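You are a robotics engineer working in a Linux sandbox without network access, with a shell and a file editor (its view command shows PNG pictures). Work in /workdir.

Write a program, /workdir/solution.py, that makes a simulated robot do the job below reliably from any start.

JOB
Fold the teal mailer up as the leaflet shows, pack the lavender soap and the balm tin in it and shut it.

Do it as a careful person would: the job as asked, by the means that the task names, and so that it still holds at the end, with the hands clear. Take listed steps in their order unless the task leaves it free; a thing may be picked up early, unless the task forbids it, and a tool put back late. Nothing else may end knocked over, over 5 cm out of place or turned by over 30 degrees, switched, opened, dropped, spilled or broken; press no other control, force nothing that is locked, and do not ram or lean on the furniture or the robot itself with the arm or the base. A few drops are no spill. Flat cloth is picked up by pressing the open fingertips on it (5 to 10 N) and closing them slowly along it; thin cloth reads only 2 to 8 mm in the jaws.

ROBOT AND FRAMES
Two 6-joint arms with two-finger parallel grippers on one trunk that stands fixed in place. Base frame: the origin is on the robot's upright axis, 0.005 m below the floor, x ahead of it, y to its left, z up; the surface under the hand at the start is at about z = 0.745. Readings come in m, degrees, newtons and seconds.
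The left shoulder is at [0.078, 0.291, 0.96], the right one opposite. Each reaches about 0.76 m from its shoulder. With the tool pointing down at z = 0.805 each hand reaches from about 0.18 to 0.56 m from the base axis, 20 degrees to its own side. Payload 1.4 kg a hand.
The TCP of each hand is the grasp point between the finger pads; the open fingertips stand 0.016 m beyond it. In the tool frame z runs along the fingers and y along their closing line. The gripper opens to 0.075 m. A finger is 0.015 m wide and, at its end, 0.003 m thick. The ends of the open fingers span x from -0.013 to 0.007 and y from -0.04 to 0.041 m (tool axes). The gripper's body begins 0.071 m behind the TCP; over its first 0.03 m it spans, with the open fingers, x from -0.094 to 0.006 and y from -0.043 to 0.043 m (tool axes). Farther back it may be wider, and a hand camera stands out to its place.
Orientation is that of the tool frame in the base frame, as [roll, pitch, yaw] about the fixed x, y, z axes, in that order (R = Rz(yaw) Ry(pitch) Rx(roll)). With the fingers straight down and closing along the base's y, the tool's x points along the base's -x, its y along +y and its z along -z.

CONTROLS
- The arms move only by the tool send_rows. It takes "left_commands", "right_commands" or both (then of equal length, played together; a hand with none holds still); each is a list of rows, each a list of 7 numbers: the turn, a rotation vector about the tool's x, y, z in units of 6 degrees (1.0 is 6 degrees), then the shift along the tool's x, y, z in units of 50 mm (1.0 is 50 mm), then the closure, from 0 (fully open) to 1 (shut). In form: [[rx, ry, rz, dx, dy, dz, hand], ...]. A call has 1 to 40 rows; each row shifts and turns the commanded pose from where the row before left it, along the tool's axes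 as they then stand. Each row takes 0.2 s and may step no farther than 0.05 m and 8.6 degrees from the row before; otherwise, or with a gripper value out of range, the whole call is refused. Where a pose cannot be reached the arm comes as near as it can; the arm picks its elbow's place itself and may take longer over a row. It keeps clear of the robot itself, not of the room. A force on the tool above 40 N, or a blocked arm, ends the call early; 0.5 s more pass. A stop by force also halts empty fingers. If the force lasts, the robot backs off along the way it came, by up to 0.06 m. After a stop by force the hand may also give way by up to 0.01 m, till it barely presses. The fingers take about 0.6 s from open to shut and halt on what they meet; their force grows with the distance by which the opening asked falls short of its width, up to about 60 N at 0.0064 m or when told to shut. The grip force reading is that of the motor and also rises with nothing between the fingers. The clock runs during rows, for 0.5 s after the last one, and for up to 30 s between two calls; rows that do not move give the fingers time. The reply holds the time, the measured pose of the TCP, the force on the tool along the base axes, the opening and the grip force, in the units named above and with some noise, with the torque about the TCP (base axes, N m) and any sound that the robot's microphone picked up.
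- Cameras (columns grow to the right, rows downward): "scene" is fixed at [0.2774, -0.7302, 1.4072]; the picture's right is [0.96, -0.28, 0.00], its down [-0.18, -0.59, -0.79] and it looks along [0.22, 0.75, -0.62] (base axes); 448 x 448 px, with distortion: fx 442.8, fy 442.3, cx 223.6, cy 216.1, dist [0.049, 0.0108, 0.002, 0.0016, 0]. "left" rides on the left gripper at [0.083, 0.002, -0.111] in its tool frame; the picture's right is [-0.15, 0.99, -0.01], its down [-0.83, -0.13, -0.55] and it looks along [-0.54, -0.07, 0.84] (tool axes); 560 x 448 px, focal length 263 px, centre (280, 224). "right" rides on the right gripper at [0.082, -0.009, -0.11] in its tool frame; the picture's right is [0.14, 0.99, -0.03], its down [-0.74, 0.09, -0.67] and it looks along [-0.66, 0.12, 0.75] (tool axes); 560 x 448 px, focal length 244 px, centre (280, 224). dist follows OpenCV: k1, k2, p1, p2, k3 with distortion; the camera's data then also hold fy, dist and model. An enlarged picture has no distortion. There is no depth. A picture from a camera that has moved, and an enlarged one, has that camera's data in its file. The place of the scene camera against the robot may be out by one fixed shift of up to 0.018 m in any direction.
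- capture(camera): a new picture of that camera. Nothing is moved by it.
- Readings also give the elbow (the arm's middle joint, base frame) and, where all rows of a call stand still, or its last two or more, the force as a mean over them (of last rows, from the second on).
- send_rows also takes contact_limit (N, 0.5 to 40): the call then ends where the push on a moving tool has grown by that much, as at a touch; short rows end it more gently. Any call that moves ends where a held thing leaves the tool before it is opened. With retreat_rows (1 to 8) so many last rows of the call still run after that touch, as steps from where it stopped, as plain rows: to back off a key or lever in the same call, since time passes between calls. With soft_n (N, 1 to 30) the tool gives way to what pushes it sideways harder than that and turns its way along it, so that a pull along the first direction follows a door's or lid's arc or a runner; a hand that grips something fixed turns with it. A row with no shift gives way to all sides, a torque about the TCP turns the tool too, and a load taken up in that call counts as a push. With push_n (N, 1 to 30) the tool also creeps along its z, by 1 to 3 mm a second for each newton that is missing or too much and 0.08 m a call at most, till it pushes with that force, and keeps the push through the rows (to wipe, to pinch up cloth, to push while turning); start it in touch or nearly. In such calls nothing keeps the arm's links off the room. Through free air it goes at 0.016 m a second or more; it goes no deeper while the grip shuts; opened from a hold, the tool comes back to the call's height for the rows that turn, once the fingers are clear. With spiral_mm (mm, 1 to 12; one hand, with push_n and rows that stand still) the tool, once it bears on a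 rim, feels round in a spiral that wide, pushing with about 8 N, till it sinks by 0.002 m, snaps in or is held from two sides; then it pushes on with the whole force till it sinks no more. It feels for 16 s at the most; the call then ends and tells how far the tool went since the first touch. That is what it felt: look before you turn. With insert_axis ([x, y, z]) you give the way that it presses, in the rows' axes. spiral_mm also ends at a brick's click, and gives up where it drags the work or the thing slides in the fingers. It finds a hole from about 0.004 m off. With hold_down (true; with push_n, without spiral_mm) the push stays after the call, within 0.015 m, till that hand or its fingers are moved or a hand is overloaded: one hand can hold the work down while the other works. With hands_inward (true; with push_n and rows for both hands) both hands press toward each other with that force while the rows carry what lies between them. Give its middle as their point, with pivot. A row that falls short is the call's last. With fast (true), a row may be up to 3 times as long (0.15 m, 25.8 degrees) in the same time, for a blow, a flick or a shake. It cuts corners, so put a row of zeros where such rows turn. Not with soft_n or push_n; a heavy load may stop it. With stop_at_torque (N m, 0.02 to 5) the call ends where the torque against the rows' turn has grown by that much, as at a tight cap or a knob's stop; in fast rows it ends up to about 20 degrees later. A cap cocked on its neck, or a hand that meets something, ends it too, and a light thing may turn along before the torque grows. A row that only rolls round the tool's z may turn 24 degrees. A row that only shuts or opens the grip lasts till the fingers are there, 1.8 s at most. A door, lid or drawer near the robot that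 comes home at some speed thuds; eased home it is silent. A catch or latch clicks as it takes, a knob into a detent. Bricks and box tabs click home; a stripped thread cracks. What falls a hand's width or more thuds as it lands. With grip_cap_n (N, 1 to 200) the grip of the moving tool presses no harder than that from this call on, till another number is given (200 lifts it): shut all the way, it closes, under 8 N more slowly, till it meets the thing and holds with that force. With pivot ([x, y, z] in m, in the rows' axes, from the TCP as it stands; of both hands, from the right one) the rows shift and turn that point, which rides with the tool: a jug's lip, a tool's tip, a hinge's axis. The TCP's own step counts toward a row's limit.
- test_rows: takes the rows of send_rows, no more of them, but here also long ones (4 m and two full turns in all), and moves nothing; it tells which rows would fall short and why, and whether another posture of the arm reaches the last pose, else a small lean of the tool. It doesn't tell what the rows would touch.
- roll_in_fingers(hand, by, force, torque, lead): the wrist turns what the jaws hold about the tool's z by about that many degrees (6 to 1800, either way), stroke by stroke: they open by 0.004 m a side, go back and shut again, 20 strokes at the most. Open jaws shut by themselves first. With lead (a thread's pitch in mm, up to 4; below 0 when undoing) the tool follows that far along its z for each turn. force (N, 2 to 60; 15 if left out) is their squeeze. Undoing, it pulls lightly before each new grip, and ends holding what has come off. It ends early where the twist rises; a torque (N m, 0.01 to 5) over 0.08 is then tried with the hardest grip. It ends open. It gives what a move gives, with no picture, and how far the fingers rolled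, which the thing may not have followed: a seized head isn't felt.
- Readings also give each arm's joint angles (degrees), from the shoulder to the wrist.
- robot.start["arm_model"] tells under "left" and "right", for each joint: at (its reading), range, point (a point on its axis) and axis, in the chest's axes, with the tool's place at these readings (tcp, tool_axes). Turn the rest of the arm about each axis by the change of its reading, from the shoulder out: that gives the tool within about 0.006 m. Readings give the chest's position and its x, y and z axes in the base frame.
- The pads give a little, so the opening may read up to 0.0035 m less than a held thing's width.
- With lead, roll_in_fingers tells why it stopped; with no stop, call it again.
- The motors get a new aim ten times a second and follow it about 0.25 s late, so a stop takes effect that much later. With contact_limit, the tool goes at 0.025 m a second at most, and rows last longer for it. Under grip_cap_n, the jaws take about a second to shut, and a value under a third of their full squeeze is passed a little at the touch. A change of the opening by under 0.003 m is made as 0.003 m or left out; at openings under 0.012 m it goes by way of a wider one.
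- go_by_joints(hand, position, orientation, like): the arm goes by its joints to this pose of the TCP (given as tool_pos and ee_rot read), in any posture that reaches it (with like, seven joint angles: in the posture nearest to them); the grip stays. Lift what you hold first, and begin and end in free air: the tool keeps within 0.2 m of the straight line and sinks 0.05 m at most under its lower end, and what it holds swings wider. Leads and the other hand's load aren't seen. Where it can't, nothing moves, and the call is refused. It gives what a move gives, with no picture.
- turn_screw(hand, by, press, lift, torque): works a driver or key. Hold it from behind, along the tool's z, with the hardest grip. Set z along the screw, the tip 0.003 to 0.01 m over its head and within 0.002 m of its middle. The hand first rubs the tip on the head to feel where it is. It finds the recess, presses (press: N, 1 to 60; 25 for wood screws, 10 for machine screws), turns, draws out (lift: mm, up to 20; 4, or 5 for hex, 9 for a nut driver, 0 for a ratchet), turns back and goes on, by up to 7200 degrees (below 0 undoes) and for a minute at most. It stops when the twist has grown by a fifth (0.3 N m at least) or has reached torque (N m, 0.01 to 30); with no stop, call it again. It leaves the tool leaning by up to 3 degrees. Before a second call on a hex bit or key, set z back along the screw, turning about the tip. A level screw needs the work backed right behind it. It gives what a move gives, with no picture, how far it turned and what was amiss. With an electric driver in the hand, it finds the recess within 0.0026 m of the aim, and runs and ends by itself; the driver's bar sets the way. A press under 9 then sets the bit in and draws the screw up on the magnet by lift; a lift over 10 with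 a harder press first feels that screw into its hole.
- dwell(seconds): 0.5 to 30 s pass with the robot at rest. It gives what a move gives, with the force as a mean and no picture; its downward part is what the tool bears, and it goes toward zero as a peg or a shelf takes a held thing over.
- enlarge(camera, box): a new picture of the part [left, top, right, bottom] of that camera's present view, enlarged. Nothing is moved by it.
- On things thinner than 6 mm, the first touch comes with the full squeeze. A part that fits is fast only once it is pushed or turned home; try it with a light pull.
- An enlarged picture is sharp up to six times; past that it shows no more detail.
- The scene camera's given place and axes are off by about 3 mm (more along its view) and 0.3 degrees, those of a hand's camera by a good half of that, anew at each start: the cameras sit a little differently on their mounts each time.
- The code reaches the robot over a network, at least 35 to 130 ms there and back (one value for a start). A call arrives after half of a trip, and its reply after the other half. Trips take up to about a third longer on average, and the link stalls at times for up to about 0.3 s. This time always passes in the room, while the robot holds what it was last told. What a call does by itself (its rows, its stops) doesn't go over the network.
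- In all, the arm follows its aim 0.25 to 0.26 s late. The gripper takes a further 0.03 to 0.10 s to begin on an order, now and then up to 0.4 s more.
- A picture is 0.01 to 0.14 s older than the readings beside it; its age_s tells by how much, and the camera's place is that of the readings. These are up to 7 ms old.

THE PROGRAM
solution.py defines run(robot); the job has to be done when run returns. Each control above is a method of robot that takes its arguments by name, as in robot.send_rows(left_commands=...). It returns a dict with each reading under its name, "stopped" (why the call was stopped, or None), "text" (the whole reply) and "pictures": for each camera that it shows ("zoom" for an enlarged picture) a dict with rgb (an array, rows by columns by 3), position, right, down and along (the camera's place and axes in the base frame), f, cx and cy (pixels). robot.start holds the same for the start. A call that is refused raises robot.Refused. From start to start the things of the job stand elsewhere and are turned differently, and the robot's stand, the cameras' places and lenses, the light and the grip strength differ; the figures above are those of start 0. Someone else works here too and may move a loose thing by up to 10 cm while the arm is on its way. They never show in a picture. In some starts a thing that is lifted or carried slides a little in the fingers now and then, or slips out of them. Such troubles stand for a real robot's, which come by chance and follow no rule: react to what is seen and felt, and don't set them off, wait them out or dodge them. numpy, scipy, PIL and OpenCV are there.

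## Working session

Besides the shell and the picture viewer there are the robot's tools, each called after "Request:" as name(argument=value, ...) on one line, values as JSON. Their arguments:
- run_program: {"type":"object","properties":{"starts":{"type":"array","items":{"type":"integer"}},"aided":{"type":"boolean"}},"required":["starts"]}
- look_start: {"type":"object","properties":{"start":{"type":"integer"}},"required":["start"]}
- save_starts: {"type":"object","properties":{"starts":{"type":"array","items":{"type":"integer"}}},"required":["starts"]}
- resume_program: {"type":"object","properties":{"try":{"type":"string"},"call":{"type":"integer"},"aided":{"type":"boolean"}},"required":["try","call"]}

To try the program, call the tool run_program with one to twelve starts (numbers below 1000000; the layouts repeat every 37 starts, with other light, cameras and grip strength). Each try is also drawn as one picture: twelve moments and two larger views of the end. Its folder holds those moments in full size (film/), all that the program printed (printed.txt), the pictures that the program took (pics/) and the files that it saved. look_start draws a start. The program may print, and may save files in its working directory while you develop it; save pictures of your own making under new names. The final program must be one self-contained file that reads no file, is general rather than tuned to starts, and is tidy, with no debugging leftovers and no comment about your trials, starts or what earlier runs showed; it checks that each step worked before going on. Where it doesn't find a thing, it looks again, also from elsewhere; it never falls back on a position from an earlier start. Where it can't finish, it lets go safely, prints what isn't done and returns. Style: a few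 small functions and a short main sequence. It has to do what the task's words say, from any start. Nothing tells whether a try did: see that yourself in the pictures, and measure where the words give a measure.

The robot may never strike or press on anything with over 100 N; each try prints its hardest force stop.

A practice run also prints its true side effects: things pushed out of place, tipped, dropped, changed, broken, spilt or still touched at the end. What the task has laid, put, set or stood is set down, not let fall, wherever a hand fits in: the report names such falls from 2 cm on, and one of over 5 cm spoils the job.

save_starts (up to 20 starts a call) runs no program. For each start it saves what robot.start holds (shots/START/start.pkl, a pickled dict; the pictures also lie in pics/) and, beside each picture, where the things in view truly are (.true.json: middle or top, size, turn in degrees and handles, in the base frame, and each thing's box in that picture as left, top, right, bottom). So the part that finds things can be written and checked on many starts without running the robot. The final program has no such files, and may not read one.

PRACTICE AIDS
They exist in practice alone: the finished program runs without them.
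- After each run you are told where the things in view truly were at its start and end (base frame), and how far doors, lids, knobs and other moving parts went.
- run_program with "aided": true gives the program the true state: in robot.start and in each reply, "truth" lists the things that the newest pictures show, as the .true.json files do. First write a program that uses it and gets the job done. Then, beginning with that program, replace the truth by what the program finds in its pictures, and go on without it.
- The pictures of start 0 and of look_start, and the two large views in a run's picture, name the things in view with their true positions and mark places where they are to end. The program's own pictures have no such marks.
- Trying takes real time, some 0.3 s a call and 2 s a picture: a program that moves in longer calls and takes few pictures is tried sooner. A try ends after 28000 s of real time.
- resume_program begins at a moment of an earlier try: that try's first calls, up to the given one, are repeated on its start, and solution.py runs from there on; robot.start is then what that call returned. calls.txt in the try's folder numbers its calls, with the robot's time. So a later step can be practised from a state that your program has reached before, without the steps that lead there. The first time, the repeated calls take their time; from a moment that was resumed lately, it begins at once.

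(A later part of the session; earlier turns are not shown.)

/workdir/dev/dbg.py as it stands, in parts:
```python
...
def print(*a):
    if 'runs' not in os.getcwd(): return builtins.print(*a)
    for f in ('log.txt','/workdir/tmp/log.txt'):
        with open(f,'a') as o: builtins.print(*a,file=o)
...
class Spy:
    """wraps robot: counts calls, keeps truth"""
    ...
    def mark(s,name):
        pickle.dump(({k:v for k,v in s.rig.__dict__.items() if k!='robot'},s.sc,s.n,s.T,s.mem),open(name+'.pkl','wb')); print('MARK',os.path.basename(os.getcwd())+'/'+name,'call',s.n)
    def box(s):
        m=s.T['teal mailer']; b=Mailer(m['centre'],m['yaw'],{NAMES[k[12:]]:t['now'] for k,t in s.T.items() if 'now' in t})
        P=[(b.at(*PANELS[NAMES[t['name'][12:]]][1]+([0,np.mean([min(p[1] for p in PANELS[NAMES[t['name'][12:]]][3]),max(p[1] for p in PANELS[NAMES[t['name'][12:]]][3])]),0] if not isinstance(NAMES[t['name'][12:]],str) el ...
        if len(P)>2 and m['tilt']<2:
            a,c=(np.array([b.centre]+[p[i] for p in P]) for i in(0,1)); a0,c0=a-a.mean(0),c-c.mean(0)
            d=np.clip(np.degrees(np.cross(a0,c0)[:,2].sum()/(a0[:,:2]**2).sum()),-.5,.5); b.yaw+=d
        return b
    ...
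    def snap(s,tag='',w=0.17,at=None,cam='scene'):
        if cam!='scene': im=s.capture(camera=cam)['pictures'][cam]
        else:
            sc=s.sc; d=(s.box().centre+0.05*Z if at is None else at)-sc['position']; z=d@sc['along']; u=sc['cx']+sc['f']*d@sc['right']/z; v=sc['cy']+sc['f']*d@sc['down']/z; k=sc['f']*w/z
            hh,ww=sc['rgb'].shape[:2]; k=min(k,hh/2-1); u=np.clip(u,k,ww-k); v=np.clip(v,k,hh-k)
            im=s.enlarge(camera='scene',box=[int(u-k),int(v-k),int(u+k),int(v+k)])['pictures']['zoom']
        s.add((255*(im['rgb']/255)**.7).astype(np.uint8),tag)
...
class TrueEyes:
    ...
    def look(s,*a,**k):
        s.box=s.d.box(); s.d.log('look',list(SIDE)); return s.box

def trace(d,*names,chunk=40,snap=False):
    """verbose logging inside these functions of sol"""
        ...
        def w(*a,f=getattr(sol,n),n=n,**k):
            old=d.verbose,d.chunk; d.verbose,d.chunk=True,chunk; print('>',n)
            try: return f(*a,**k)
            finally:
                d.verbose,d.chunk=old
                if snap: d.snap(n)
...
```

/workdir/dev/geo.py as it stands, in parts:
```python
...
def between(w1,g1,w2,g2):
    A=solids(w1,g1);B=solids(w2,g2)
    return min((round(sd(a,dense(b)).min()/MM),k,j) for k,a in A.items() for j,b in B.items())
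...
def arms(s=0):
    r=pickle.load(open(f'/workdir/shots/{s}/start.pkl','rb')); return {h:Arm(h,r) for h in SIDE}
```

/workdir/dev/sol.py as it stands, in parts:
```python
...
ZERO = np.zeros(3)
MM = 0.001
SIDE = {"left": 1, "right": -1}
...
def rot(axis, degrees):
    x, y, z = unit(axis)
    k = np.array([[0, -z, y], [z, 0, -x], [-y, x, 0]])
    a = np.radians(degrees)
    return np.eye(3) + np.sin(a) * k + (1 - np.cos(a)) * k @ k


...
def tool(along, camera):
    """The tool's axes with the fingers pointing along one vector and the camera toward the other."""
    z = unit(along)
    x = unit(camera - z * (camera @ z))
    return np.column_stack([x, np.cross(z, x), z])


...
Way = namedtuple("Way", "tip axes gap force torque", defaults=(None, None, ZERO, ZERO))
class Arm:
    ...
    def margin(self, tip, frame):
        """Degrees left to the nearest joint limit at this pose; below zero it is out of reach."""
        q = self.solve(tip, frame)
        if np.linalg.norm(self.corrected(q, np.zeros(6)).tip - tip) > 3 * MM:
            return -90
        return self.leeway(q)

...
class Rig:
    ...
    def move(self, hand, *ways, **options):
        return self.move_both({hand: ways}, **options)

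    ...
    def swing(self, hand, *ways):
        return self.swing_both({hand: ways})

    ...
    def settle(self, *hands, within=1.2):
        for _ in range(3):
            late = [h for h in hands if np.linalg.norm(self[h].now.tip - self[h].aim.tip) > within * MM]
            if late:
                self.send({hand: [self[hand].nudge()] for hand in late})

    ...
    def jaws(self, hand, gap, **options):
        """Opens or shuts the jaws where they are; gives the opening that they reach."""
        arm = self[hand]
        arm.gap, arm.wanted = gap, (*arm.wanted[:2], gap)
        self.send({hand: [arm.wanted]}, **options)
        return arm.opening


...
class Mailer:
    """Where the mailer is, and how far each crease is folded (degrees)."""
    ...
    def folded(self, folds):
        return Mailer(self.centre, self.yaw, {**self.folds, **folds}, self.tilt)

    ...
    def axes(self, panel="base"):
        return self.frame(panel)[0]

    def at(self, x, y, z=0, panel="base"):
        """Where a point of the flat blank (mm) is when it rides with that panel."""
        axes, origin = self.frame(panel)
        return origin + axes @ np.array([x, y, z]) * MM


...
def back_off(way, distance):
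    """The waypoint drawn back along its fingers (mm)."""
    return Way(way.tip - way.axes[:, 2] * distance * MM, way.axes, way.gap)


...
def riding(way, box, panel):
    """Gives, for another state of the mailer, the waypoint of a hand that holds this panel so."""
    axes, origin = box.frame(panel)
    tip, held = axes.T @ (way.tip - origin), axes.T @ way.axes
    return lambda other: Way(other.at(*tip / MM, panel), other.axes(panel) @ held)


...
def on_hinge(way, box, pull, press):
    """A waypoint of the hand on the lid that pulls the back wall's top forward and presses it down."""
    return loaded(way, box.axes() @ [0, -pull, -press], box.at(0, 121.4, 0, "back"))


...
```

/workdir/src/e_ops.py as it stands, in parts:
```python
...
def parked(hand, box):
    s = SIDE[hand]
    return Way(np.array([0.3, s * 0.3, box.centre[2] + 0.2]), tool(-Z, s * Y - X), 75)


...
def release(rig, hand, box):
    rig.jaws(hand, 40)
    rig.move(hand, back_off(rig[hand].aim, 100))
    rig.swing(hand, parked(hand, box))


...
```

```bash
cd /workdir && cat dev/dbg.py dev/geo.py dev/build.py dev/model.py; cat solution.py
```

```text
import sys,os,builtins,pickle; sys.path.insert(0,'/workdir/dev')
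import sol
from geo import *
def print(*a):
    if 'runs' not in os.getcwd(): return builtins.print(*a)
    for f in ('log.txt','/workdir/tmp/log.txt'):
        with open(f,'a') as o: builtins.print(*a,file=o)
NAMES={'front wall':'front','back wall':'back','lid':'lid','tuck flap':'tuck'}
for w,s in(('left',-1),('right',1)):
    for a,b in(('front ear','front ear'),('back ear','back ear'),('outer wall','outer'),('wall top','top'),('inner wall','inner'),('lid wing','wing')): NAMES[w+' '+a]=(b,s)
def short(k): return k[0].upper() if isinstance(k,str) else ''.join(w[0] for w in k[0].split())+'+-'[k[1]<0]
class Spy:
    """wraps robot: counts calls, keeps truth"""
    def __init__(s,robot,state=None,fresh=0):
        open('/workdir/tmp/log.txt','w').close(); s.robot=robot; s.start=robot.start; s.Refused=robot.Refused; s.pics=[]; s.verbose=False; s.chunk=40; s.n=0; s.T={}; s.mem={}; s.r=robot.start
        if state:
            arms,s.sc,s.n,s.T,s.mem=pickle.load(open('/workdir/runs/'+state+'.pkl','rb')); s.rig=Rig.__new__(Rig); s.rig.__dict__.update(arms); s.rig.robot=s; s.rig.__dict__.setdefault('clicks',0); [a.__dict__.setdefault('wanted',(*a.command,a.gap)) for a in s.rig.arms.values()]
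        else: s.sc=robot.start['pictures']['scene']; s.rig=Rig(s)
        s.take(robot.start)
        if fresh:
            s.n=fresh
            for a in s.rig.arms.values(): a.read(robot.start); a.gap=0 if robot.start[a.name+'_finger_force']>10 else a.opening; a.give_in()
        if state: s.rig.read(robot.start); s.rig.anchor(); s.rig.send({h:[a.wanted] for h,a in s.rig.arms.items()})
    def take(s,r):
        for t in r.get('truth') or []: s.T[t['name']]=t
    def __getattr__(s,name):
        def call(**kw):
            n=max([len(v) for k,v in kw.items() if k.endswith('_commands')]+[0])
            if n>s.chunk:
                for i in range(0,n,s.chunk):
                    r=call(**{k:v[i:i+s.chunk] if k.endswith('_commands') else v for k,v in kw.items()})
                    if r['stopped']: break
                return r
            r=getattr(s.robot,name)(**kw); s.n+=1; s.take(r)
            if 'left_tool_pos' in r: s.r=r
            ex={k:v for k,v in r.items() if not(k.startswith(('left_','right_','chest','left joints','right joints','stopped in')) or k in('text','time_s','truth','pictures','stops so far')) and v}
            if ex: print('   #',s.n,str(ex)[:260])
            if s.verbose and name=='send_rows': [a.read(r) for a in s.rig.arms.values()]; s.log('.',[h for h in SIDE if h+'_commands' in kw])
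            return r
        return call
    def mark(s,name):
        pickle.dump(({k:v for k,v in s.rig.__dict__.items() if k!='robot'},s.sc,s.n,s.T,s.mem),open(name+'.pkl','wb')); print('MARK',os.path.basename(os.getcwd())+'/'+name,'call',s.n)
    def box(s):
        m=s.T['teal mailer']; b=Mailer(m['centre'],m['yaw'],{NAMES[k[12:]]:t['now'] for k,t in s.T.items() if 'now' in t})
        P=[(b.at(*PANELS[NAMES[t['name'][12:]]][1]+([0,np.mean([min(p[1] for p in PANELS[NAMES[t['name'][12:]]][3]),max(p[1] for p in PANELS[NAMES[t['name'][12:]]][3])]),0] if not isinstance(NAMES[t['name'][12:]],str) else 0),NAMES[t['name'][12:]]),t['pivot']) for t in s.r.get('truth') or [] if 'now' in t and 'ear' not in t['name'] and 'wing' not in t['name']]
        if len(P)>2 and m['tilt']<2:
            a,c=(np.array([b.centre]+[p[i] for p in P]) for i in(0,1)); a0,c0=a-a.mean(0),c-c.mean(0)
            d=np.clip(np.degrees(np.cross(a0,c0)[:,2].sum()/(a0[:,:2]**2).sum()),-.5,.5); b.yaw+=d
        return b
    def log(s,tag='',hs=()):
        o=f"[{s.n}] {tag} "
        if 'teal mailer' not in s.T: return print(o)
        m=s.T['teal mailer']; b=s.box(); o+=f"box{(b.centre*1000).round().astype(int)} y{b.yaw:.0f} t{m['tilt']} "
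        for h in ([hs] if isinstance(hs,str) else hs):
            a=s.rig[h]; o+=f"{h[0]}{(b.axes().T@(a.now.tip-b.centre)*1000).round().astype(int)} e{(b.axes().T@(a.now.tip-a.aim.tip)*1000).round().astype(int)} f{(b.axes().T@s.r[h+'_wrist_force']).round().astype(int)} g{a.opening:.1f} "
        print(' '.join(o.split()).replace('[ ','[')+' '+' '.join(f"{short(k)}{v:.0f}" for k in PANELS for v in [b.folds.get(k,0)] if abs(v)>1.4))
    def add(s,I,tag):
        I=cv2.resize(I,(int(I.shape[1]*336/I.shape[0]),336),interpolation=cv2.INTER_AREA); c=(I.shape[1]-336)//2; I=np.ascontiguousarray(I[:,c:c+336]); cv2.putText(I,f'{s.n} {tag}',(3,14),0,0.5,(255,0,0),1)
        s.pics.append(I); k=(len(s.pics)-1)//12
        for d in('','/workdir/tmp/'): sheet(s.pics[12*k:],f'{d}sheet{k}.png')
    def snap(s,tag='',w=0.17,at=None,cam='scene'):
        if cam!='scene': im=s.capture(camera=cam)['pictures'][cam]
        else:
            sc=s.sc; d=(s.box().centre+0.05*Z if at is None else at)-sc['position']; z=d@sc['along']; u=sc['cx']+sc['f']*d@sc['right']/z; v=sc['cy']+sc['f']*d@sc['down']/z; k=sc['f']*w/z
            hh,ww=sc['rgb'].shape[:2]; k=min(k,hh/2-1); u=np.clip(u,k,ww-k); v=np.clip(v,k,hh-k)
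            im=s.enlarge(camera='scene',box=[int(u-k),int(v-k),int(u+k),int(v+k)])['pictures']['zoom']
        s.add((255*(im['rgb']/255)**.7).astype(np.uint8),tag)
    def draw(s,tag='',az=200,el=30,w=0.17):
        b=s.box(); s.add(render(b,[(s.rig[h].now,s.rig[h].opening) for h in SIDE],b.centre+0.06*Z,az,el,w),tag)
def calibrate_dev(d,m):
    import model
    rig=d.rig; obs=[]
    for h in SIDE:
        for w in view_poses(rig[h],m):
            rig.swing(h,w); im=d.capture(camera=h)['pictures'][h]; C=model.camR(im); f=model.fitflat(im,C.T@m.axes(),C.T@(m.centre-im['position']))
            if f and f[3]>80 and f[4]<1: obs.append((h,rig[h].q.copy(),rig[h].heading.copy(),im,f))
            else: print('bad view',h,f and f[3:5])
        rig.swing(h,park(h,m))
    MU=np.r_[Arm.USUAL_ERRORS,np.zeros(6)]; SD=np.r_[1,1,1,2,2,2,0.08,0.04,0.04,0.2,0.2,0.3,0.2,0.3,[0.2]*3,[2]*3]; n=20; rows=[];ys=[]; c=m.centre;B=m.axes()
    for h,q,side,im,f in obs:
        a=rig[h]; R,t,info=f[:3]; C=model.camR(im); Ct=B@R.T; pt=c-Ct@t; dR=Ct@C.T
        p,Rt=a.forward(q)[:2]; tip=p+Rt@a.TIP; lever=tip-im['position']; e=np.r_[pt+dR@lever-tip,rotvec(dR)]
        M=np.zeros((6,2*n+4)); k=list(SIDE).index(h)*n; g=np.radians(1)
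        M[:,k:k+n]=np.hstack([a.jacobian(q)@a.error_terms(q,side),np.vstack([np.cross(Rt.T,lever).T,Rt])*g,np.vstack([Rt,0*Rt])*1e-3])
        M[:3,-4:-1]=-np.eye(3)*1e-3; M[:,-1]=-np.r_[np.cross(Z,tip-c),Z]*g
        G=np.block([[Ct@np.cross(np.eye(3),C.T@lever).T,Ct],[Ct,np.zeros((3,3))]])
        S=G@np.linalg.inv(info)@G.T+np.diag([0.0006**2]*3+[np.radians(.13)**2]*3); L=np.linalg.inv(np.linalg.cholesky(S)); rows.append(L@M); ys.append(L@e)
    rows=np.array(rows); ys=np.array(ys); mu=np.r_[MU,MU,0,0,0,0]; sd=np.r_[SD,SD,.5,.5,.5,.3]; w=np.ones(len(ys))
    for it in range(5):
        M=(rows*w[:,None,None]).reshape(-1,len(mu)); y=(ys*w[:,None]).ravel()
        x=mu+np.linalg.solve(M.T@M+np.diag(sd**-2.),M.T@(y-M@mu)); r=np.linalg.norm(ys-rows@x,axis=1); w=1/np.sqrt(1+(r/5)**2)
    for i,h in enumerate(SIDE): rig[h].errors=x[i*n:i*n+14]; rig[h].mount=x[i*n+14:i*n+20]; print(h,np.round(x[i*n:i*n+n],2).tolist())
    print('box',x[-4:],'res',r)
def park(h,m): s=SIDE[h]; return Way(np.array([.3,s*.3,m.centre[2]+.2]),tool(-Z,-X+s*Y),75)
def view_poses(arm,m):
    s=SIDE[arm.name]; out=[]
    for y,x,hgt,az,side,fwd in((.22,.37,.14,180,45,0),(.12,.42,.12,170,25,15),(.15,.33,.15,120,0,0),(.2,.42,.16,70,25,0),(.05,.3,.14,150,0,15),(.03,.36,.13,90,0,0),(-.02,.4,.13,200,20,20),(.06,.33,.13,190,-25,15)):
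        R=rot(X,-s*side)@rot(Y,-fwd)@tool(-Z,rot(Z,s*az)@X); w=Way(np.array([x,s*y,m.centre[2]+hgt]),R,75)
        if arm.margin(w.tip,R)>3: out.append(w)
        else: print('unreachable view',y,x)
    return out
class TrueEyes:
    def __init__(s,d): s.d=d; s.box=d.box()
    def look(s,*a,**k):
        s.box=s.d.box(); s.d.log('look',list(SIDE)); return s.box

def trace(d,*names,chunk=40,snap=False):
    """verbose logging inside these functions of sol"""
    for n in names:
        def w(*a,f=getattr(sol,n),n=n,**k):
            old=d.verbose,d.chunk; d.verbose,d.chunk=True,chunk; print('>',n)
            try: return f(*a,**k)
            finally:
                d.verbose,d.chunk=old
                if snap: d.snap(n)
        setattr(sol,n,w)
# offline geometry: gripper point clouds, clearance, simple renderer
import sys; sys.path.insert(0,'/workdir/dev')
from sol import *
import pickle
from scipy.spatial import ConvexHull, cKDTree
np.set_printoptions(precision=1,suppress=True,linewidth=200)
def boxv(x,y,z): return np.array([(a,b,c) for a in x for b in y for c in z],float)
def cyl(c,ax,r,h,n=12):
    F=tool(np.array(ax,float),np.array([.3,.5,.8])); t=np.arange(n)*2*np.pi/n
    return np.array([np.array(c)+F@[r*np.cos(a),r*np.sin(a),k*h/2] for a in t for k in(-1,1)])
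def parts(gap):
    g=gap/2; P={}
    for s in(1,-1):
        P['f%d'%s]=np.array([(x,s*(g+k*t),z) for x,z,t in((6,16,3),(-7,16,3),(6,-12,6),(-35,-12,6)) for k in(0,1)],float)
        P['F%d'%s]=np.array([(x,s*(g+k*t),z) for x,z,t in((6,-12,6),(-35,-12,6),(6,-60,18),(-62,-38,14),(-80,-60,18)) for k in(0,1)],float)
    P['plate']=boxv((-96,6),(-45,45),(-60,-85)); P['motor']=cyl((-44,0,-130),Z,30,90); P['cam']=boxv((77,103),(-16,16),(-109,-135)); P['brk']=boxv((0,80),(-8,8),(-128,-136))
    P['wrist']=cyl((-44,0,-190),X,32,80)
    return P
def solids(way,gap): return {k:way.tip+(v*MM-Arm.TIP)@way.axes.T for k,v in parts(gap).items()}
def inpoly(poly,p): return np.array([cv2.pointPolygonTest(np.array(poly,'f'),(float(x),float(y)),False)>=0 for x,y in p])
_PP={}
def panelpts(k):
    if k not in _PP:
        a=np.array(PANELS[k][3],float); g=np.mgrid[a[:,0].min():a[:,0].max():4,a[:,1].min():a[:,1].max():4].reshape(2,-1).T
        e=np.vstack([np.linspace(p,q,int(np.linalg.norm(q-p)/3)+2) for p,q in zip(a,np.roll(a,-1,0))]); g=np.vstack([g[inpoly(a,g)],e]); _PP[k]=np.c_[g,0*g[:,0]]*MM
    return _PP[k]
def sd(v,P): E=ConvexHull(v).equations; return (P@E[:,:3].T+E[:,3]).max(1)
def nm(k): return k if isinstance(k,str) else k[0]+'+-'[k[1]<0]
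def clear(way,gap,m,z0,lim=6):
    S=solids(way,gap); out=[]
    for k,v in S.items():
        d=(v[:,2].min()-z0)/MM
        if d<lim: out.append(f'{k}:table {d:.0f}')
        if m:
            for p in PANELS:
                R,t=m.frame(p); d=sd(v,panelpts(p)@R.T+t).min()/MM-1.5
                if d<lim: out.append(f'{k}:{nm(p)} {d:.0f}')
    return out
def dense(v):
    h=ConvexHull(v); w=np.random.default_rng(0).dirichlet([.4]*3,30); return np.vstack([v]+[w@v[t] for t in h.simplices])
def between(w1,g1,w2,g2):
    A=solids(w1,g1);B=solids(w2,g2)
    return min((round(sd(a,dense(b)).min()/MM),k,j) for k,a in A.items() for j,b in B.items())
def render(m,hands,at,az=200,el=30,w=0.25,n=336,z0=None):
    d=-rot(Z,az)@rot(Y,-el)@X; r=unit(np.cross(d,Z)); C=np.column_stack([r,np.cross(d,r),d]); T=[]
    pr=lambda P:((np.array(P)-at)@C)*[n/2/w,n/2/w,1]+[n/2,n/2,0]
    if m:
        for k,v in PANELS.items():
            nr=m.axes(k)[:,2]; T.append(([m.at(x,y,0,k) for x,y in v[3]],nr,(90,200,200) if nr@d<0 else (40,150,110),1))
    for (way,gap),col in zip(hands,((200,130,110),(130,130,220))):
        for v in solids(way,gap).values():
            h=ConvexHull(v); T+=[(v[t],e[:3],col,0) for t,e in zip(h.simplices,h.equations) if e[:3]@d<0]
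    I=np.full((n,n,3),235,np.uint8); D=np.full((n,n),9.); yy,xx=np.mgrid[:n,:n]
    for P,nr,col,edge in T:
        u=pr(P); M=np.zeros((n,n),np.uint8); q=(u[:,:2]*16).astype(np.int32); cv2.fillPoly(M,[q],1,shift=4)
        if edge: cv2.polylines(M,[q],True,2,shift=4)
        k=M>0; a=np.linalg.lstsq(np.c_[u[:,:2],np.ones(len(u))],u[:,2],rcond=None)[0]; z=np.clip(a[0]*xx[k]+a[1]*yy[k]+a[2],u[:,2].min(),u[:,2].max())-(M[k]==2)*.001
        ok=z<D[k]; i,j=yy[k][ok],xx[k][ok]; D[i,j]=z[ok]; I[i,j]=np.where((M[i,j]==2)[:,None],20,np.array(col)*(0.55+0.45*abs(nr@unit(d-Z+.4*r))))
    return I
def sheet(ims,path='/workdir/tmp/a.png',cols=4):
    ims=list(ims)+[0*ims[0]]*(-len(ims)%cols if len(ims)>cols else 0)
    cv2.imwrite(path,np.vstack([np.hstack(ims[i:i+cols]) for i in range(0,len(ims),cols)])[...,::-1])
def arms(s=0):
    r=pickle.load(open(f'/workdir/shots/{s}/start.pkl','rb')); return {h:Arm(h,r) for h in SIDE}
import glob
src=''.join(open(f).read() for f in sorted(glob.glob('/workdir/src/*.py')))
open('/workdir/dev/sol.py','w').write(src)
import numpy as np, cv2
from scipy.spatial.transform import Rotation as Ro
from scipy.ndimage import map_coordinates
from kin import rodr
def mirror(h): return h+[(-x,y) for x,y in h[::-1]]
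PAN={'base':(None,None,None,mirror([(88.3,-56.5),(88.3,56.5)])),
 'F':('base',(0,-56.5),(-1,0),mirror([(4,-111.3),(9,-115),(11,-121.5),(85,-121.5),(85,-56.5)])),
 'B':('base',(0,56.5),(1,0),mirror([(85,56.5),(85,121.4)])),
 'L':('B',(0,121.4),(1,0),mirror([(77,121.4),(77,231.1)])),
 'T':('L',(0,231.1),(1,0),mirror([(72.3,231.1),(72.3,270),(70.5,278),(66.5,284.5),(60,288.7),(52,290.3)]))}
for k,s in (('l',-1),('r',1)):
    def side(p): return [(s*x,y) for x,y in p][::s]
    ear=[(85,60),(134,60),(137.5,64),(137.5,103.5),(113,117.3),(85,119.3)]
    PAN[k+'be']=('B',(s*85,0),(0,-s),side(ear))
    PAN[k+'fe']=('F',(s*85,0),(0,-s),side([(x,-y) for x,y in ear[::-1]]))
    PAN[k+'o']=('base',(s*88.3,0),(0,-s),side([(88.3,-57.8),(153.3,-57.8),(153.3,57.8),(88.3,57.8)]))
    PAN[k+'t']=(k+'o',(s*153.3,0),(0,-s),side([(153.3,-53.5),(160,-53.5),(160,53.5),(153.3,53.5)]))
    PAN[k+'i']=(k+'t',(s*160,0),(0,-s),side([(160,-53.3),(223.5,-50.5),(223.5,50.5),(160,53.3)]))
    PAN[k+'w']=('L',(s*77,0),(0,-s),side([(77,124.5),(95,130),(104,135.6),(116,147.3),(132.7,171),(132.7,205.3),(77,224.5)]))
def frames(ang):
    T={}
    for k,(par,pv,ax,_) in PAN.items():
        if par is None: T[k]=(np.eye(3),np.zeros(3)); continue
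        r=rodr((*ax,0),np.radians(ang.get(k,0))); p=np.array([*pv,0])/1000; R,t=T[par]; T[k]=(R@r,t+R@(p-r@p))
    return T
def inside(poly,p):
    a=np.array(poly,float); b=np.roll(a,-1,0); x,y=p[:,:1],p[:,1:2]
    with np.errstate(divide='ignore',invalid='ignore'):
        return (((a[:,1]>y)!=(b[:,1]>y))&(x<a[:,0]+(y-a[:,1])*(b[:,0]-a[:,0])/(b[:,1]-a[:,1]))).sum(1)%2==1
def outline(step=4):
    P=[];N=[]
    for k,(_,_,_,poly) in PAN.items():
        a=np.array(poly,float)
        for p,q in zip(a,np.roll(a,-1,0)):
            L=np.linalg.norm(q-p); n=max(1,int(L/step)); t=(q-p)/L
            for i in range(n): P.append(p+(q-p)*(i+.5)/n); N.append([t[1],-t[0]])
    P=np.array(P);N=np.array(N); ok=np.ones(len(P),bool)
    for k,v in PAN.items():
        for d in (1,5): ok&=~inside(v[3],P+d*N)
    return np.c_[P[ok],np.full(ok.sum(),1.5)]/1000,np.c_[N[ok],np.zeros(ok.sum())]
def camR(im): return np.column_stack([im['right'],im['down'],im['along']])
def proj(im,pc):
    x,y=pc[...,0]/pc[...,2],pc[...,1]/pc[...,2]
    if 'dist' in im:
        k1,k2,p1,p2,k3=im['dist']; r=x*x+y*y; g=1+r*(k1+r*(k2+r*k3)); x,y=x*g+2*p1*x*y+p2*(r+2*x*x),y*g+p1*(r+2*y*y)+2*p2*x*y
    return np.stack([im['cx']+im['f']*x,im['cy']+im.get('fy',im['f'])*y],-1)-0.5
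def tealness(rgb):
    I=cv2.GaussianBlur(rgb.astype('f'),(0,0),0.7); return (I[...,1]-I[...,0])/(I[...,1]+I[...,0]+10), I
OUT=outline()
def fitflat(im,R,t,ranges=(40,25,12,6,4)):
    """R,t: box->camera"""
    T,I=tealness(im['rgb']); D=I[...,1]-I[...,0]; P,N=OUT; h,w=T.shape
    for rg in ranges:
        pc=P@R.T+t; u=proj(im,pc); tg=np.cross([0,0,1],N); d=proj(im,(P+1e-3*tg)@R.T+t)-u; n=np.c_[d[:,1],-d[:,0]]; n/=np.linalg.norm(n,axis=1)[:,None]
        n*=np.sign(np.sum(n*(proj(im,(P+1e-3*N)@R.T+t)-u),1))[:,None]
        s=np.arange(-rg-6,rg+6.01,0.5); U=u[:,None]+s[None,:,None]*n[:,None]
        pr=map_coordinates(T,[U[...,1],U[...,0]],order=1,cval=0); dd=map_coordinates(I[...,1]+I[...,2]-2*I[...,0],[U[...,1],U[...,0]],order=1,cval=0)
        k=np.arange(12,len(s)-12); g=dd[:,k-1]-dd[:,k+1]; ok=(pr[:,k-5]>0.15)&(pr[:,k+11]<-0.05)
        sc=np.where(ok,g,0)*np.exp(-(s[k]/rg)**2/2); j=sc.argmax(1); v=(sc.max(1)>3)&(pc[:,2]>0.03)
        tgt=(u+s[k][j][:,None]*n)[v]; nv=n[v]; Pv=P[v]
        if v.sum()<20: return None
        for it in range(6):
            def res(x): return np.sum((proj(im,(Pv@R.T+t)@Ro.from_rotvec(x[:3]).as_matrix().T+x[3:])-tgt)*nv,1)
            r=res(np.zeros(6)); J=np.stack([(res(e*1e-5)-r)/1e-5 for e in np.eye(6)],1); W=1/(1+(r/(rg/6))**2)
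            A=(J.T*W)@J; x=-np.linalg.solve(A+np.diag([10]*3+[100]*3)*rg**2,(J.T*W)@r); Q=Ro.from_rotvec(x[:3]).as_matrix(); R=Q@R; t=Q@t+x[3:]
    return R,t,A,int(v.sum()),float(np.median(np.abs(r))),(Pv,tgt,nv,r)
import sys; sys.path.insert(0,'/workdir/dev')
from dbg import *
def run(robot):
    d=Spy(robot,'067_start0/a'); rig=d.rig; eyes=TrueEyes(d); box=eyes.look(); d.capture(camera='scene')
    for h,name,x in(('right','lavender soap',32),):
        t=d.T[name]; c=np.array(t['centre']); s=-SIDE[h]
        c[2]=box.centre[2]+0.004
        opts=[rot(Z,t['yaw']+k)@rot(Y,25)@tool(-Z,X) for k in((0,180) if 'soap' in name else range(0,360,20))]
        R=max(opts,key=lambda R:rig[h].margin(c,R)); w=Way(c,R,75)
        rig.swing(h,raised(w,80)); rig.move(h,raised(w,30)); rig.settle(h); rig.move(h,w,step=8); print(rig.jaws(h,0,grip_cap_n=20),rig[h].now.tip-c)
        rig.shift(h,.1*Z); w=Way(box.at(x,0,7),box.axes()@rot(Y,25*s)@tool(-Z,s*X),0)
        rig.swing(h,raised(w,110)._replace(tip=box.at(s*170,-15,120))); rig.move(h,raised(w,100)._replace(tip=box.at(x,-10,110))); rig.move(h,raised(w,70),raised(w,15),step=12); rig.move(h,w,step=4); d.snap(); d.log('put',h)
        rig.jaws(h,rig[h].opening+10); rig.move(h,Way(box.at(x,-3,80)),Way(box.at(x,-15,120)),Way(box.at(s*170,-15,120))); rig.swing(h,parked(h,box)); box=eyes.look()
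    d.mark('a')
    way=face_grip(box,'lid',-1,-48,212,0,45,0.9); rig.swing('left',back_off(way,110)); rig.move('left',way,step=15); rig.jaws('left',0,grip_cap_n=50)
    box=eyes.look(); rig.move('left',on_hinge(rig['left'].now,box,0,8)); d.mark('b')
    h='right'; s=1; wing=('wing',s); d.verbose=True; d.chunk=5
    def P(x,v,gap,turn=0,f=0):
        # the front fingertip at x, v before the lid
        R=box.axes('lid')@rot(Y,-s*turn)@tool(-s*X-.6*Y,Y)
        return Way(box.at(s*x,190,v,'lid')-R[:,1]*np.sign(R[:,1]@box.axes('lid')@Z)*gap/2*MM,R,gap,box.axes('lid')@f if np.ndim(f) else ZERO)
    arc=[P(77+46*np.cos(np.radians(a))+4*np.sin(np.radians(a)),46*np.sin(np.radians(a))-4*np.cos(np.radians(a)),0,0,3.3*np.clip(a/15,0,1)*rot(Y,-s*a)@Z) for a in range(-15,136,15)]
    rig.swing(h,back_off(arc[0],60)); rig.move(h,*arc,step=8); d.snap()
    rig.move(h,P(120,36,0)); rig.move(h,P(120,36,42)); rig.settle(h); d.snap()
    rig.move(h,P(80,36,42,0,-1*X),P(50,36,42,0,-2*X),step=8); d.snap(); d.mark('c')
    for g in(34,26,18,10,0): rig.move(h,*[P(50,max(g,6)-3,max(g,6))._replace(gap=g)]*3,grip_cap_n=60)
    d.snap(); d.mark('d')
    rig.move(h,P(50,36,42),P(50,36,42)); rig.move(h,P(120,36,42)); d.snap()
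```

```bash
cd /workdir && ls runs | tail -3 && cat > solution.py <<'E'
import sys; sys.path.insert(0,'/workdir/dev')
from dbg import *
def run(robot):
    d=Spy(robot,'068_start0/b'); rig=d.rig; eyes=TrueEyes(d); box=eyes.look()
    lid=riding(rig['left'].now,box,'lid'); goal=Mailer([.385,0,box.centre[2]],-80,{**box.folds,'lid':5})
    rig.move('left',lid(box),lid(goal),step=8,turn=3); box=eyes.look()
    rig.move('left',on_hinge(rig['left'].now,box,0,8)); d.mark('b')
    h='right'; s=1; wing=('wing',s); d.verbose=True; d.chunk=5
    def P(x,v,gap,turn=0,f=0):
        # the front fingertip at x, v before the lid
        R=box.axes('lid')@rot(Y,-s*turn)@tool(-s*X-Y,Y)
        return Way(box.at(s*x,190,v,'lid')-R[:,1]*np.sign(R[:,1]@box.axes('lid')@Z)*gap/2*MM,R,gap,box.axes('lid')@f if np.ndim(f) else ZERO)
    arc=[P(77+46*np.cos(np.radians(a))+4*np.sin(np.radians(a)),46*np.sin(np.radians(a))-4*np.cos(np.radians(a)),0,0,3.3*np.clip(a/15,0,1)*rot(Y,-s*a)@Z) for a in range(-15,136,15)]
    print([int(rig[h].margin(w.tip,w.axes)) for w in arc])
    d.verbose=False; rig.swing(h,back_off(arc[0],60)); d.verbose=True; rig.move(h,*arc,step=8); d.snap()
    rig.move(h,P(120,36,0)); rig.move(h,P(120,36,42)); rig.settle(h); d.snap()
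    rig.move(h,P(80,36,42,0,-1*X),P(50,36,42,0,-2*X),step=8); d.snap(); d.mark('c')
    for g in(34,26,18,10,0): rig.move(h,*[P(50,max(g,6)-3,max(g,6))._replace(gap=g)]*3,grip_cap_n=60)
    d.snap(); d.mark('d')
    rig.move(h,P(50,36,42),P(50,36,42)); rig.move(h,P(120,36,42)); d.snap()
E
```

```text
066_start0
067_start0
068_start0
```

Request:
resume_program(try="068_start0", call=379, aided=true)

```text
start 0: the program ran to its end; ended at 718 s after 36 calls; force stops 0; side effects: gift lid is still touched; gift flap is still touched; picture: runs/069_start0/film.png
truly, at the start (base frame, m): teal mailer middle [0.424, 0.087, 0.747], turned 111.0 degrees; lavender soap middle [0.304, -0.266, 0.756], turned 176.0 degrees; teal mailer inside top [0.421, 0.086, 0.748], turned 111.0 degrees; balm tin middle [0.436, 0.391, 0.754], turned -72.0 degrees; teal mailer right back ear middle [0.304, 0.159, 0.747], turned to 0.0 degrees (shut 90.0, open 0.0); teal mailer right lid wing middle [0.224, 0.119, 0.747], turned to 0.0 degrees (shut 90.0, open 0.0); teal mailer right outer wall middle [0.382, 0.201, 0.747], turned to -0.0 degrees (shut 90.0, open 0.0); teal mailer right wall top middle [0.369, 0.234, 0.747], turned to 0.0 degrees (shut 90.0, open 0.0); teal mailer back wall middle [0.341, 0.056, 0.747], turned to -0.0 degrees (shut 90.0, open 0.0); teal mailer left lid wing middle [0.295, -0.07, 0.747], turned to 0.0 degrees (shut 90.0, open 0.0); teal mailer right inner wall middle [0.357, 0.267, 0.747], turned to 0.0 degrees (shut 90.0, open 0.0); teal mailer lid middle [0.259, 0.025, 0.747], turned to -0.0 degrees (shut 90.0, open 0.0); teal mailer tuck flap middle [0.181, -0.005, 0.747], turned to -0.0 degrees (shut 90.0, open 0.0);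 teal mailer left back ear middle [0.381, -0.047, 0.747], turned to 0.0 degrees (shut 90.0, open 0.0); teal mailer right front ear middle [0.468, 0.221, 0.747], turned to -0.0 degrees (shut 90.0, open 0.0); teal mailer front wall middle [0.507, 0.119, 0.747], turned to 0.0 degrees (shut 90.0, open 0.0)
truly, at the end (base frame, m): teal mailer middle [0.392, 0.0, 0.747], turned -78.0 degrees; lavender soap middle [0.398, -0.033, 0.759], turned -77.0 degrees; teal mailer inside top [0.395, 0.001, 0.748], turned -78.0 degrees; balm tin middle [0.413, 0.048, 0.757], turned 141.0 degrees; teal mailer left lid wing middle [0.421, 0.109, 0.867], turned to 0.8 degrees (shut 90.0, open 0.0); teal mailer right lid wing middle [0.433, -0.067, 0.865], turned to 96.4 degrees (shut 90.0, open 0.0); teal mailer tuck flap middle [0.435, 0.009, 0.95], turned to -0.3 degrees (shut 90.0, open 0.0); teal mailer lid middle [0.442, 0.011, 0.867], turned to 3.3 degrees (shut 90.0, open 0.0); teal mailer right wall top middle [0.409, -0.083, 0.812], turned to 84.6 degrees (shut 90.0, open 0.0); teal mailer left wall top middle [0.374, 0.084, 0.812], turned to 88.7 degrees (shut 90.0, open 0.0); teal mailer right back ear middle [0.439, -0.077, 0.778], turned to 89.5 degrees (shut 90.0, open 0.0); teal mailer right outer wall middle [0.409, -0.086, 0.78], turned to 89.6 degrees (shut 90.0, open 0.0); teal mailer right inner wall middle [0.408, -0.079, 0.781], turned to 94.8 degrees (shut 90.0, open 0.0); teal mailer left back ear middle [0.405, 0.09, 0.778], turned to 89.5 degrees (shut 90.0, open 0.0); teal mailer left inner wall middle [0.375, 0.08, 0.78], turned to 90.6 degrees (shut 90.0, open 0.0); teal mailer left outer wall middle [0.374, 0.087, 0.78], turned to 89.6 degrees (shut 90.0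, open 0.0)
truly, parts that move: teal mailer right back ear turns from 90 (shut) to 0 (open) degrees: 0 at the start, 0 to 89.5 on the way, 89.5 at the end; teal mailer right lid wing turns from 90 (shut) to 0 (open) degrees: 0 at the start, 0 to 172 on the way, 96.4 at the end; teal mailer right outer wall turns from 90 (shut) to 0 (open) degrees: -0 at the start, -0 to 89.6 on the way, 89.6 at the end; teal mailer right wall top turns from 90 (shut) to 0 (open) degrees: 0 at the start, 0 to 84.7 on the way, 84.6 at the end; teal mailer back wall turns from 90 (shut) to 0 (open) degrees: -0 at the start, -0 to 91.2 on the way, 91.1 at the end; teal mailer left lid wing turns from 90 (shut) to 0 (open) degrees: 0 at the start, 0 to 0.8 on the way, 0.8 at the end; teal mailer right inner wall turns from 90 (shut) to 0 (open) degrees: 0 at the start, 0 to 94.8 on the way, 94.8 at the end; teal mailer lid turns from 90 (shut) to 0 (open) degrees: -0 at the start, -13.9 to 4.9 on the way, 3.3 at the end
```

```bash
cd /workdir && cat tmp/log.txt
```

```text
[383] look box[386 4 747] y-72 t0 l[-50 61 150] e[-1 0 -2] f[0 0 10] g2.0 r[263 -178 199] e[0 -3 -1] f[0 1 0] g75.1 F89 B89 fe+90 be+90 o+90 t+85 i+95 fe-90 be-90 o-90 t-89 i-90
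[384] look box[392 1 747] y-78 t0 l[-49 50 153] e[0 4 3] f[1 2 0] g2.0 r[276 -154 199] e[0 -3 -1] f[0 2 0] g75.1 F89 B90 L4 fe+90 be+90 o+90 t+85 i+95 fe-90 be-90 o-90 t-89 i-90
MARK 069_start0/b call 386
[28, 29, 31, 34, 36, 37, 35, 33, 30, 28, 26]
[391] . box[393 1 747] y-79 t0 r[135 63 144] e[88 47 13] f[1 3 -1] g0.0 F89 B90 L5 fe+90 be+90 o+90 t+85 i+95 fe-90 be-90 o-90 t-89 i-91
[392] . box[393 1 747] y-78 t0 r[123 57 132] e[76 41 2] f[1 2 0] g0.0 F89 B90 L5 fe+90 be+90 o+90 t+85 i+95 fe-90 be-90 o-90 t-89 i-91
[393] . box[392 1 747] y-79 t0 r[110 25 129] e[63 8 -2] f[2 5 0] g0.0 F89 B90 L4 fe+90 be+90 o+90 t+85 i+95 w+42 fe-90 be-90 o-90 t-89 i-91
[394] . box[392 1 747] y-79 t0 r[85 3 130] e[38 -14 -1] f[2 2 0] g0.0 F89 B90 L4 fe+90 be+90 o+90 t+85 i+95 w+84 fe-90 be-90 o-90 t-89 i-91
[395] . box[392 1 747] y-79 t0 r[56 8 129] e[9 -9 -2] f[1 -1 0] g0.0 F89 B90 L4 fe+90 be+90 o+90 t+85 i+95 w+124 fe-90 be-90 o-90 t-89 i-91
[396] . box[393 1 747] y-78 t0 r[44 20 130] e[-3 5 -1] f[0 -3 0] g0.0 F89 B90 L4 fe+90 be+90 o+90 t+85 i+95 w+146 fe-90 be-90 o-90 t-89 i-91
[398] . box[394 1 747] y-78 t0 r[120 16 130] e[0 3 -1] f[-1 -2 1] g0.0 F89 B90 L4 fe+90 be+90 o+90 t+85 i+95 w+75 fe-90 be-90 o-90 t-89 i-91
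[399] . box[394 1 747] y-78 t0 r[116 32 134] e[-4 -2 2] f[-1 -2 0] g41.8 F89 B90 L4 fe+90 be+90 o+90 t+85 i+95 w+74 fe-90 be-90 o-90 t-89 i-91
[400] . box[394 1 747] y-78 t0 r[119 34 131] e[-1 0 -2] f[-1 -2 0] g41.8 F89 B90 L4 fe+90 be+90 o+90 t+85 i+95 w+74 fe-90 be-90 o-90 t-89 i-91
[401] . box[394 1 747] y-78 t0 r[120 33 128] e[0 -1 -4] f[0 2 0] g41.8 F89 B90 L4 fe+90 be+90 o+90 t+85 i+95 w+74 fe-90 be-90 o-90 t-89 i-91
[402] . box[394 1 747] y-78 t0 r[120 33 129] e[0 -1 -3] f[0 2 0] g41.8 F89 B90 L4 fe+90 be+90 o+90 t+85 i+95 w+74 fe-90 be-90 o-90 t-89 i-91
[404] . box[394 1 747] y-78 t0 r[77 33 131] e[27 -1 -1] f[2 2 -1] g41.8 F89 B90 L4 fe+90 be+90 o+90 t+85 i+95 w+98 fe-90 be-90 o-90 t-89 i-91
[405] . box[394 1 747] y-78 t0 r[45 31 131] e[-5 -3 -1] f[1 3 0] g41.8 F89 B90 L4 fe+90 be+90 o+90 t+85 i+95 w+134 fe-90 be-90 o-90 t-89 i-91
MARK 069_start0/c call 406
[407] . box[394 1 747] y-78 t0 r[46 33 130] e[-3 -2 -2] f[-1 -3 0] g34.2 F89 B90 L4 fe+90 be+90 o+90 t+85 i+95 w+139 fe-90 be-90 o-90 t-89 i-91
[408] . box[393 1 747] y-78 t0 r[47 37 130] e[-2 -4 -3] f[0 -3 1] g27.3 F89 B91 L4 fe+90 be+90 o+90 t+85 i+95 w+146 fe-90 be-90 o-90 t-89 i-91
[409] . box[392 1 747] y-79 t0 r[48 43 129] e[-2 -4 -4] f[1 -2 0] g19.1 F89 B91 L3 fe+90 be+90 o+90 t+85 i+95 w+158 fe-90 be-90 o-90 t-89 i-91
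[410] . box[391 0 747] y-78 t0 r[48 46 129] e[-1 -5 -4] f[1 -3 1] g10.1 F89 B91 L3 fe+90 be+90 o+90 t+85 i+95 w+168 fe-90 be-90 o-90 t-89 i-91
[411] . box[391 0 747] y-79 t0 r[47 47 129] e[-1 -6 -4] f[-1 -3 -1] g6.7 F89 B91 L3 fe+90 be+90 o+90 t+85 i+95 w+172 fe-90 be-90 o-90 t-89 i-91
MARK 069_start0/d call 412
[413] . box[391 0 747] y-79 t0 r[47 33 125] e[-2 -5 -7] f[0 2 0] g41.8 F89 B91 L3 fe+90 be+90 o+90 t+85 i+95 w+133 fe-90 be-90 o-90 t-89 i-91
[414] . box[392 0 747] y-78 t0 r[122 40 127] e[3 2 -5] f[0 -2 0] g41.5 F89 B91 L3 fe+90 be+90 o+90 t+85 i+95 w+97 fe-90 be-90 o-90 t-89 i-91
```

View /workdir/tmp/sheet0.png

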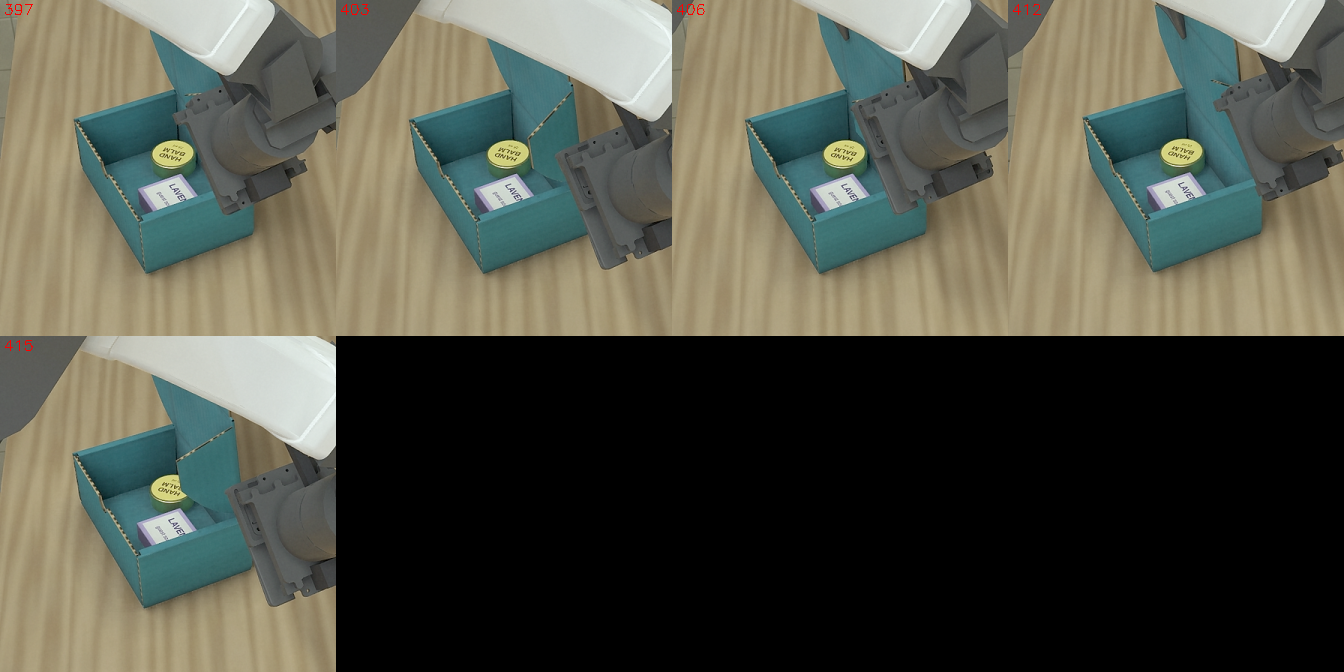

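```bash
cd /workdir
cat > tmp/m.py <<'E'
import sys; sys.path.insert(0,'/workdir/dev')
from geo import *
A=arms()
def P(box,s,x,v,gap,sl=1):
    R=box.axes('lid')@tool(-s*X-sl*Y,Y)
    return Way(box.at(s*x,190,v-gap/2,'lid'),R,gap)
for sl in(1,1.3):
  for cx in(.385,.41):
    for yaw in(-100,-95,-90,-85,-80,-70,-60):
        b=Mailer([cx,0,.747],yaw,{'back':89,'lid':4})
        m=[A['right'].margin(*w[:2]) for w in (back_off(P(b,1,122,-16,0,sl),40),P(b,1,122,-16,0,sl),P(b,1,77,46,0,sl),P(b,1,45,36,0,sl),P(b,1,50,3,0,sl))]
        c=[A['right'].margin(*P(b.folded({'lid':L}),1,50,3,0,sl)[:2]) for L in(20,40,55,72)]+[A['right'].margin(*P(b.folded({'lid':72}),1,110,3,0,sl)[:2])]
        print(sl,cx,yaw,np.round(m),np.round(c))
E
python3 tmp/m.py
```

```text
1 0.385 -100 [16. 10. -4. -9. -6.] [ -5.  -1.   5. -24. -35.]
1 0.385 -95 [22. 16.  4. -2.  1.] [  1.   4.   9. -21. -26.]
1 0.385 -90 [28. 23. 11.  5.  8.] [  7.  10.  13. -16. -17.]
1 0.385 -85 [28. 29. 19. 12. 14.] [ 14.  15.  17. -10.  -8.]
1 0.385 -80 [19. 29. 26. 19. 21.] [20. 21. 22. -4.  2.]
1 0.385 -70 [-4.  8. 29. 33. 27.] [34. 34. 32. 10. 22.]
1 0.385 -60 [-90. -90.  11.  16.   7.] [38. 33. 28. 24. 17.]
1 0.41 -100 [16. 10. -3. -8. -5.] [ -4.   1.   6. -18. -26.]
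1 0.41 -95 [22. 17.  5. -1.  2.] [  2.   6.  10. -14. -18.]
1 0.41 -90 [28. 23. 12.  6.  9.] [  9.  11.  14.  -9. -10.]
1 0.41 -85 [24. 29. 20. 13. 15.] [15. 16. 18. -4. -1.]
1 0.41 -80 [14. 24. 27. 20. 22.] [22. 22. 23.  2.  8.]
1 0.41 -70 [-90.  -4.  24.  29.  21.] [35. 35. 33. 16. 25.]
1 0.41 -60 [-90. -90.   4.   9. -12.] [32. 32. 28. 23. 17.]
1.3 0.385 -100 [14.  9. -4. -9. -5.] [ -5.  -2.   3. -22. -37.]
1.3 0.385 -95 [19. 15.  3. -2.  1.] [  0.   3.   7. -20. -29.]
1.3 0.385 -90 [25. 20. 10.  4.  7.] [  6.   8.  11. -17. -21.]
1.3 0.385 -85 [28. 26. 17. 11. 13.] [ 12.  13.  16. -12. -12.]
1.3 0.385 -80 [20. 29. 23. 17. 19.] [18. 19. 20. -7. -4.]
1.3 0.385 -70 [ 1. 12. 30. 30. 27.] [31. 30. 30.  5. 14.]
1.3 0.385 -60 [-90. -90.  15.  19.  11.] [42. 40. 36. 20. 24.]
1.3 0.41 -100 [14.  9. -3. -8. -4.] [ -4.  -1.   4. -15. -27.]
1.3 0.41 -95 [19. 15.  4. -1.  2.] [  2.   4.   8. -13. -20.]
1.3 0.41 -90 [25. 21. 11.  6.  8.] [  8.   9.  13. -10. -13.]
1.3 0.41 -85 [24. 26. 18. 12. 14.] [14. 15. 17. -6. -5.]
1.3 0.41 -80 [15. 24. 24. 19. 20.] [20. 20. 21. -1.  3.]
1.3 0.41 -70 [-90.   2.  26.  29.  21.] [32. 32. 31. 11. 20.]
1.3 0.41 -60 [-90. -90.   9.  12.  -1.] [37. 40. 36. 26. 24.]
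```

```bash
cd /workdir && cat >> src/e_ops.py <<'E'


def wing_way(box, s, x, depth, gap=0, force=ZERO):
    """The jaws across the lid from its side, with the front fingertip so far before it (mm)."""
    return Way(box.at(s * x, 190, depth - gap / 2, "lid"), box.axes("lid") @ tool(-s * X - Y, Y), gap,
               box.axes("lid") @ force)


def pinch_wing(rig, box, hand):
    """Sweeps a wing in, and pinches it flat on the lid so that it stays folded."""
    s = -SIDE[hand]
    arc = [wing_way(box, s, *(77 * X + rot(Y, -a) @ [46, 0, -4])[::2], 0, 3.3 * np.clip(a / 15, 0, 1) * rot(Y, -s * a) @ Z)
           for a in range(-15, 136, 15)]
    rig.swing(hand, back_off(arc[0], 60))
    rig.move(hand, *arc, step=8)
    rig.move(hand, wing_way(box, s, 120, 36), wing_way(box, s, 120, 36, 44))
    rig.move(hand, wing_way(box, s, 80, 36, 44, -s * X), wing_way(box, s, 52, 36, 44, -s * X), step=8)
    rig.move(hand, *[wing_way(box, s, 52, gap - 3, gap) for gap in range(40, 7, -4)], grip_cap_n=60)
    rig.jaws(hand, 0)


def leave_wing(rig, box, hand):
    s = -SIDE[hand]
    clear = wing_way(box, s, 115, 30, 36)
    rig.move(hand, *[wing_way(box, s, 44 + gap / 2, gap - 4, gap) for gap in range(12, 37, 4)], clear, step=10)
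    rig.move(hand, back_off(clear, 60))
E
python3 dev/build.py; cat > solution.py <<'E'
import sys; sys.path.insert(0,'/workdir/dev')
from dbg import *
def run(robot):
    d=Spy(robot,'069_start0/d'); rig=d.rig; eyes=TrueEyes(d); box=eyes.look()
    A,B='right','left'; s=-1
    rig.move(B,rig[B].now); release(rig,B,box); box=eyes.look()
    lid=riding(rig[A].now,box,'lid'); goal=Mailer([.395,0,box.centre[2]],-93,{**box.folds,'lid':4})
    rig.move(A,lid(box),lid(goal),step=8,turn=3); box=eyes.look()
    rig.move(A,on_hinge(rig[A].now,box,0,8)); d.mark('a')
    trace(d,'pinch_wing','leave_wing',chunk=8,snap=True)
    sol.pinch_wing(rig,box,B); sol.leave_wing(rig,box,B); box=eyes.look()
    goal=Mailer([.405,0,box.centre[2]],-66,{**box.folds,'lid':4})
    rig.swing(B,parked(B,box))
    rig.move(A,lid(box),lid(goal),step=8,turn=3); box=eyes.look(); lid=riding(rig[A].now,box,'lid')
    def held(L,press=8): 
        w=on_hinge(lid(box.folded({'lid':L})),box,0,press); return w._replace(torque=w.torque+min(L*.004,.25)*box.axes()@X)
    d.verbose=True; d.chunk=6
    rig.move(A,*[held(L) for L in(4,15,25,35,45)],step=8); d.snap('L45'); d.mark('b'); box=eyes.look()
    def finger(L,T,r,f):
        b=box.folded({'lid':L,'tuck':T}); R=box.axes()@rot(X,np.interp(L+T,[45,180],[-45,0]))@tool(-Z-s*X,s*X)
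        return Way(b.at(s*25,231.1+r,-4,'tuck'),R,0,f*b.axes('tuck')@Z)
    L=box.folds['lid']
    arc=[finger(L,T,35,np.clip(T/15,0,5)) for T in range(-15,121,15)]
    print([int(rig[B].margin(w.tip,w.axes)) for w in arc]); 
    for w,T in zip(arc,range(-15,121,15)): print(T,clear(w,0,box.folded({'tuck':T}),box.centre[2],2),between(w,0,rig[A].now,7))
E
```

```text
(no output)
```

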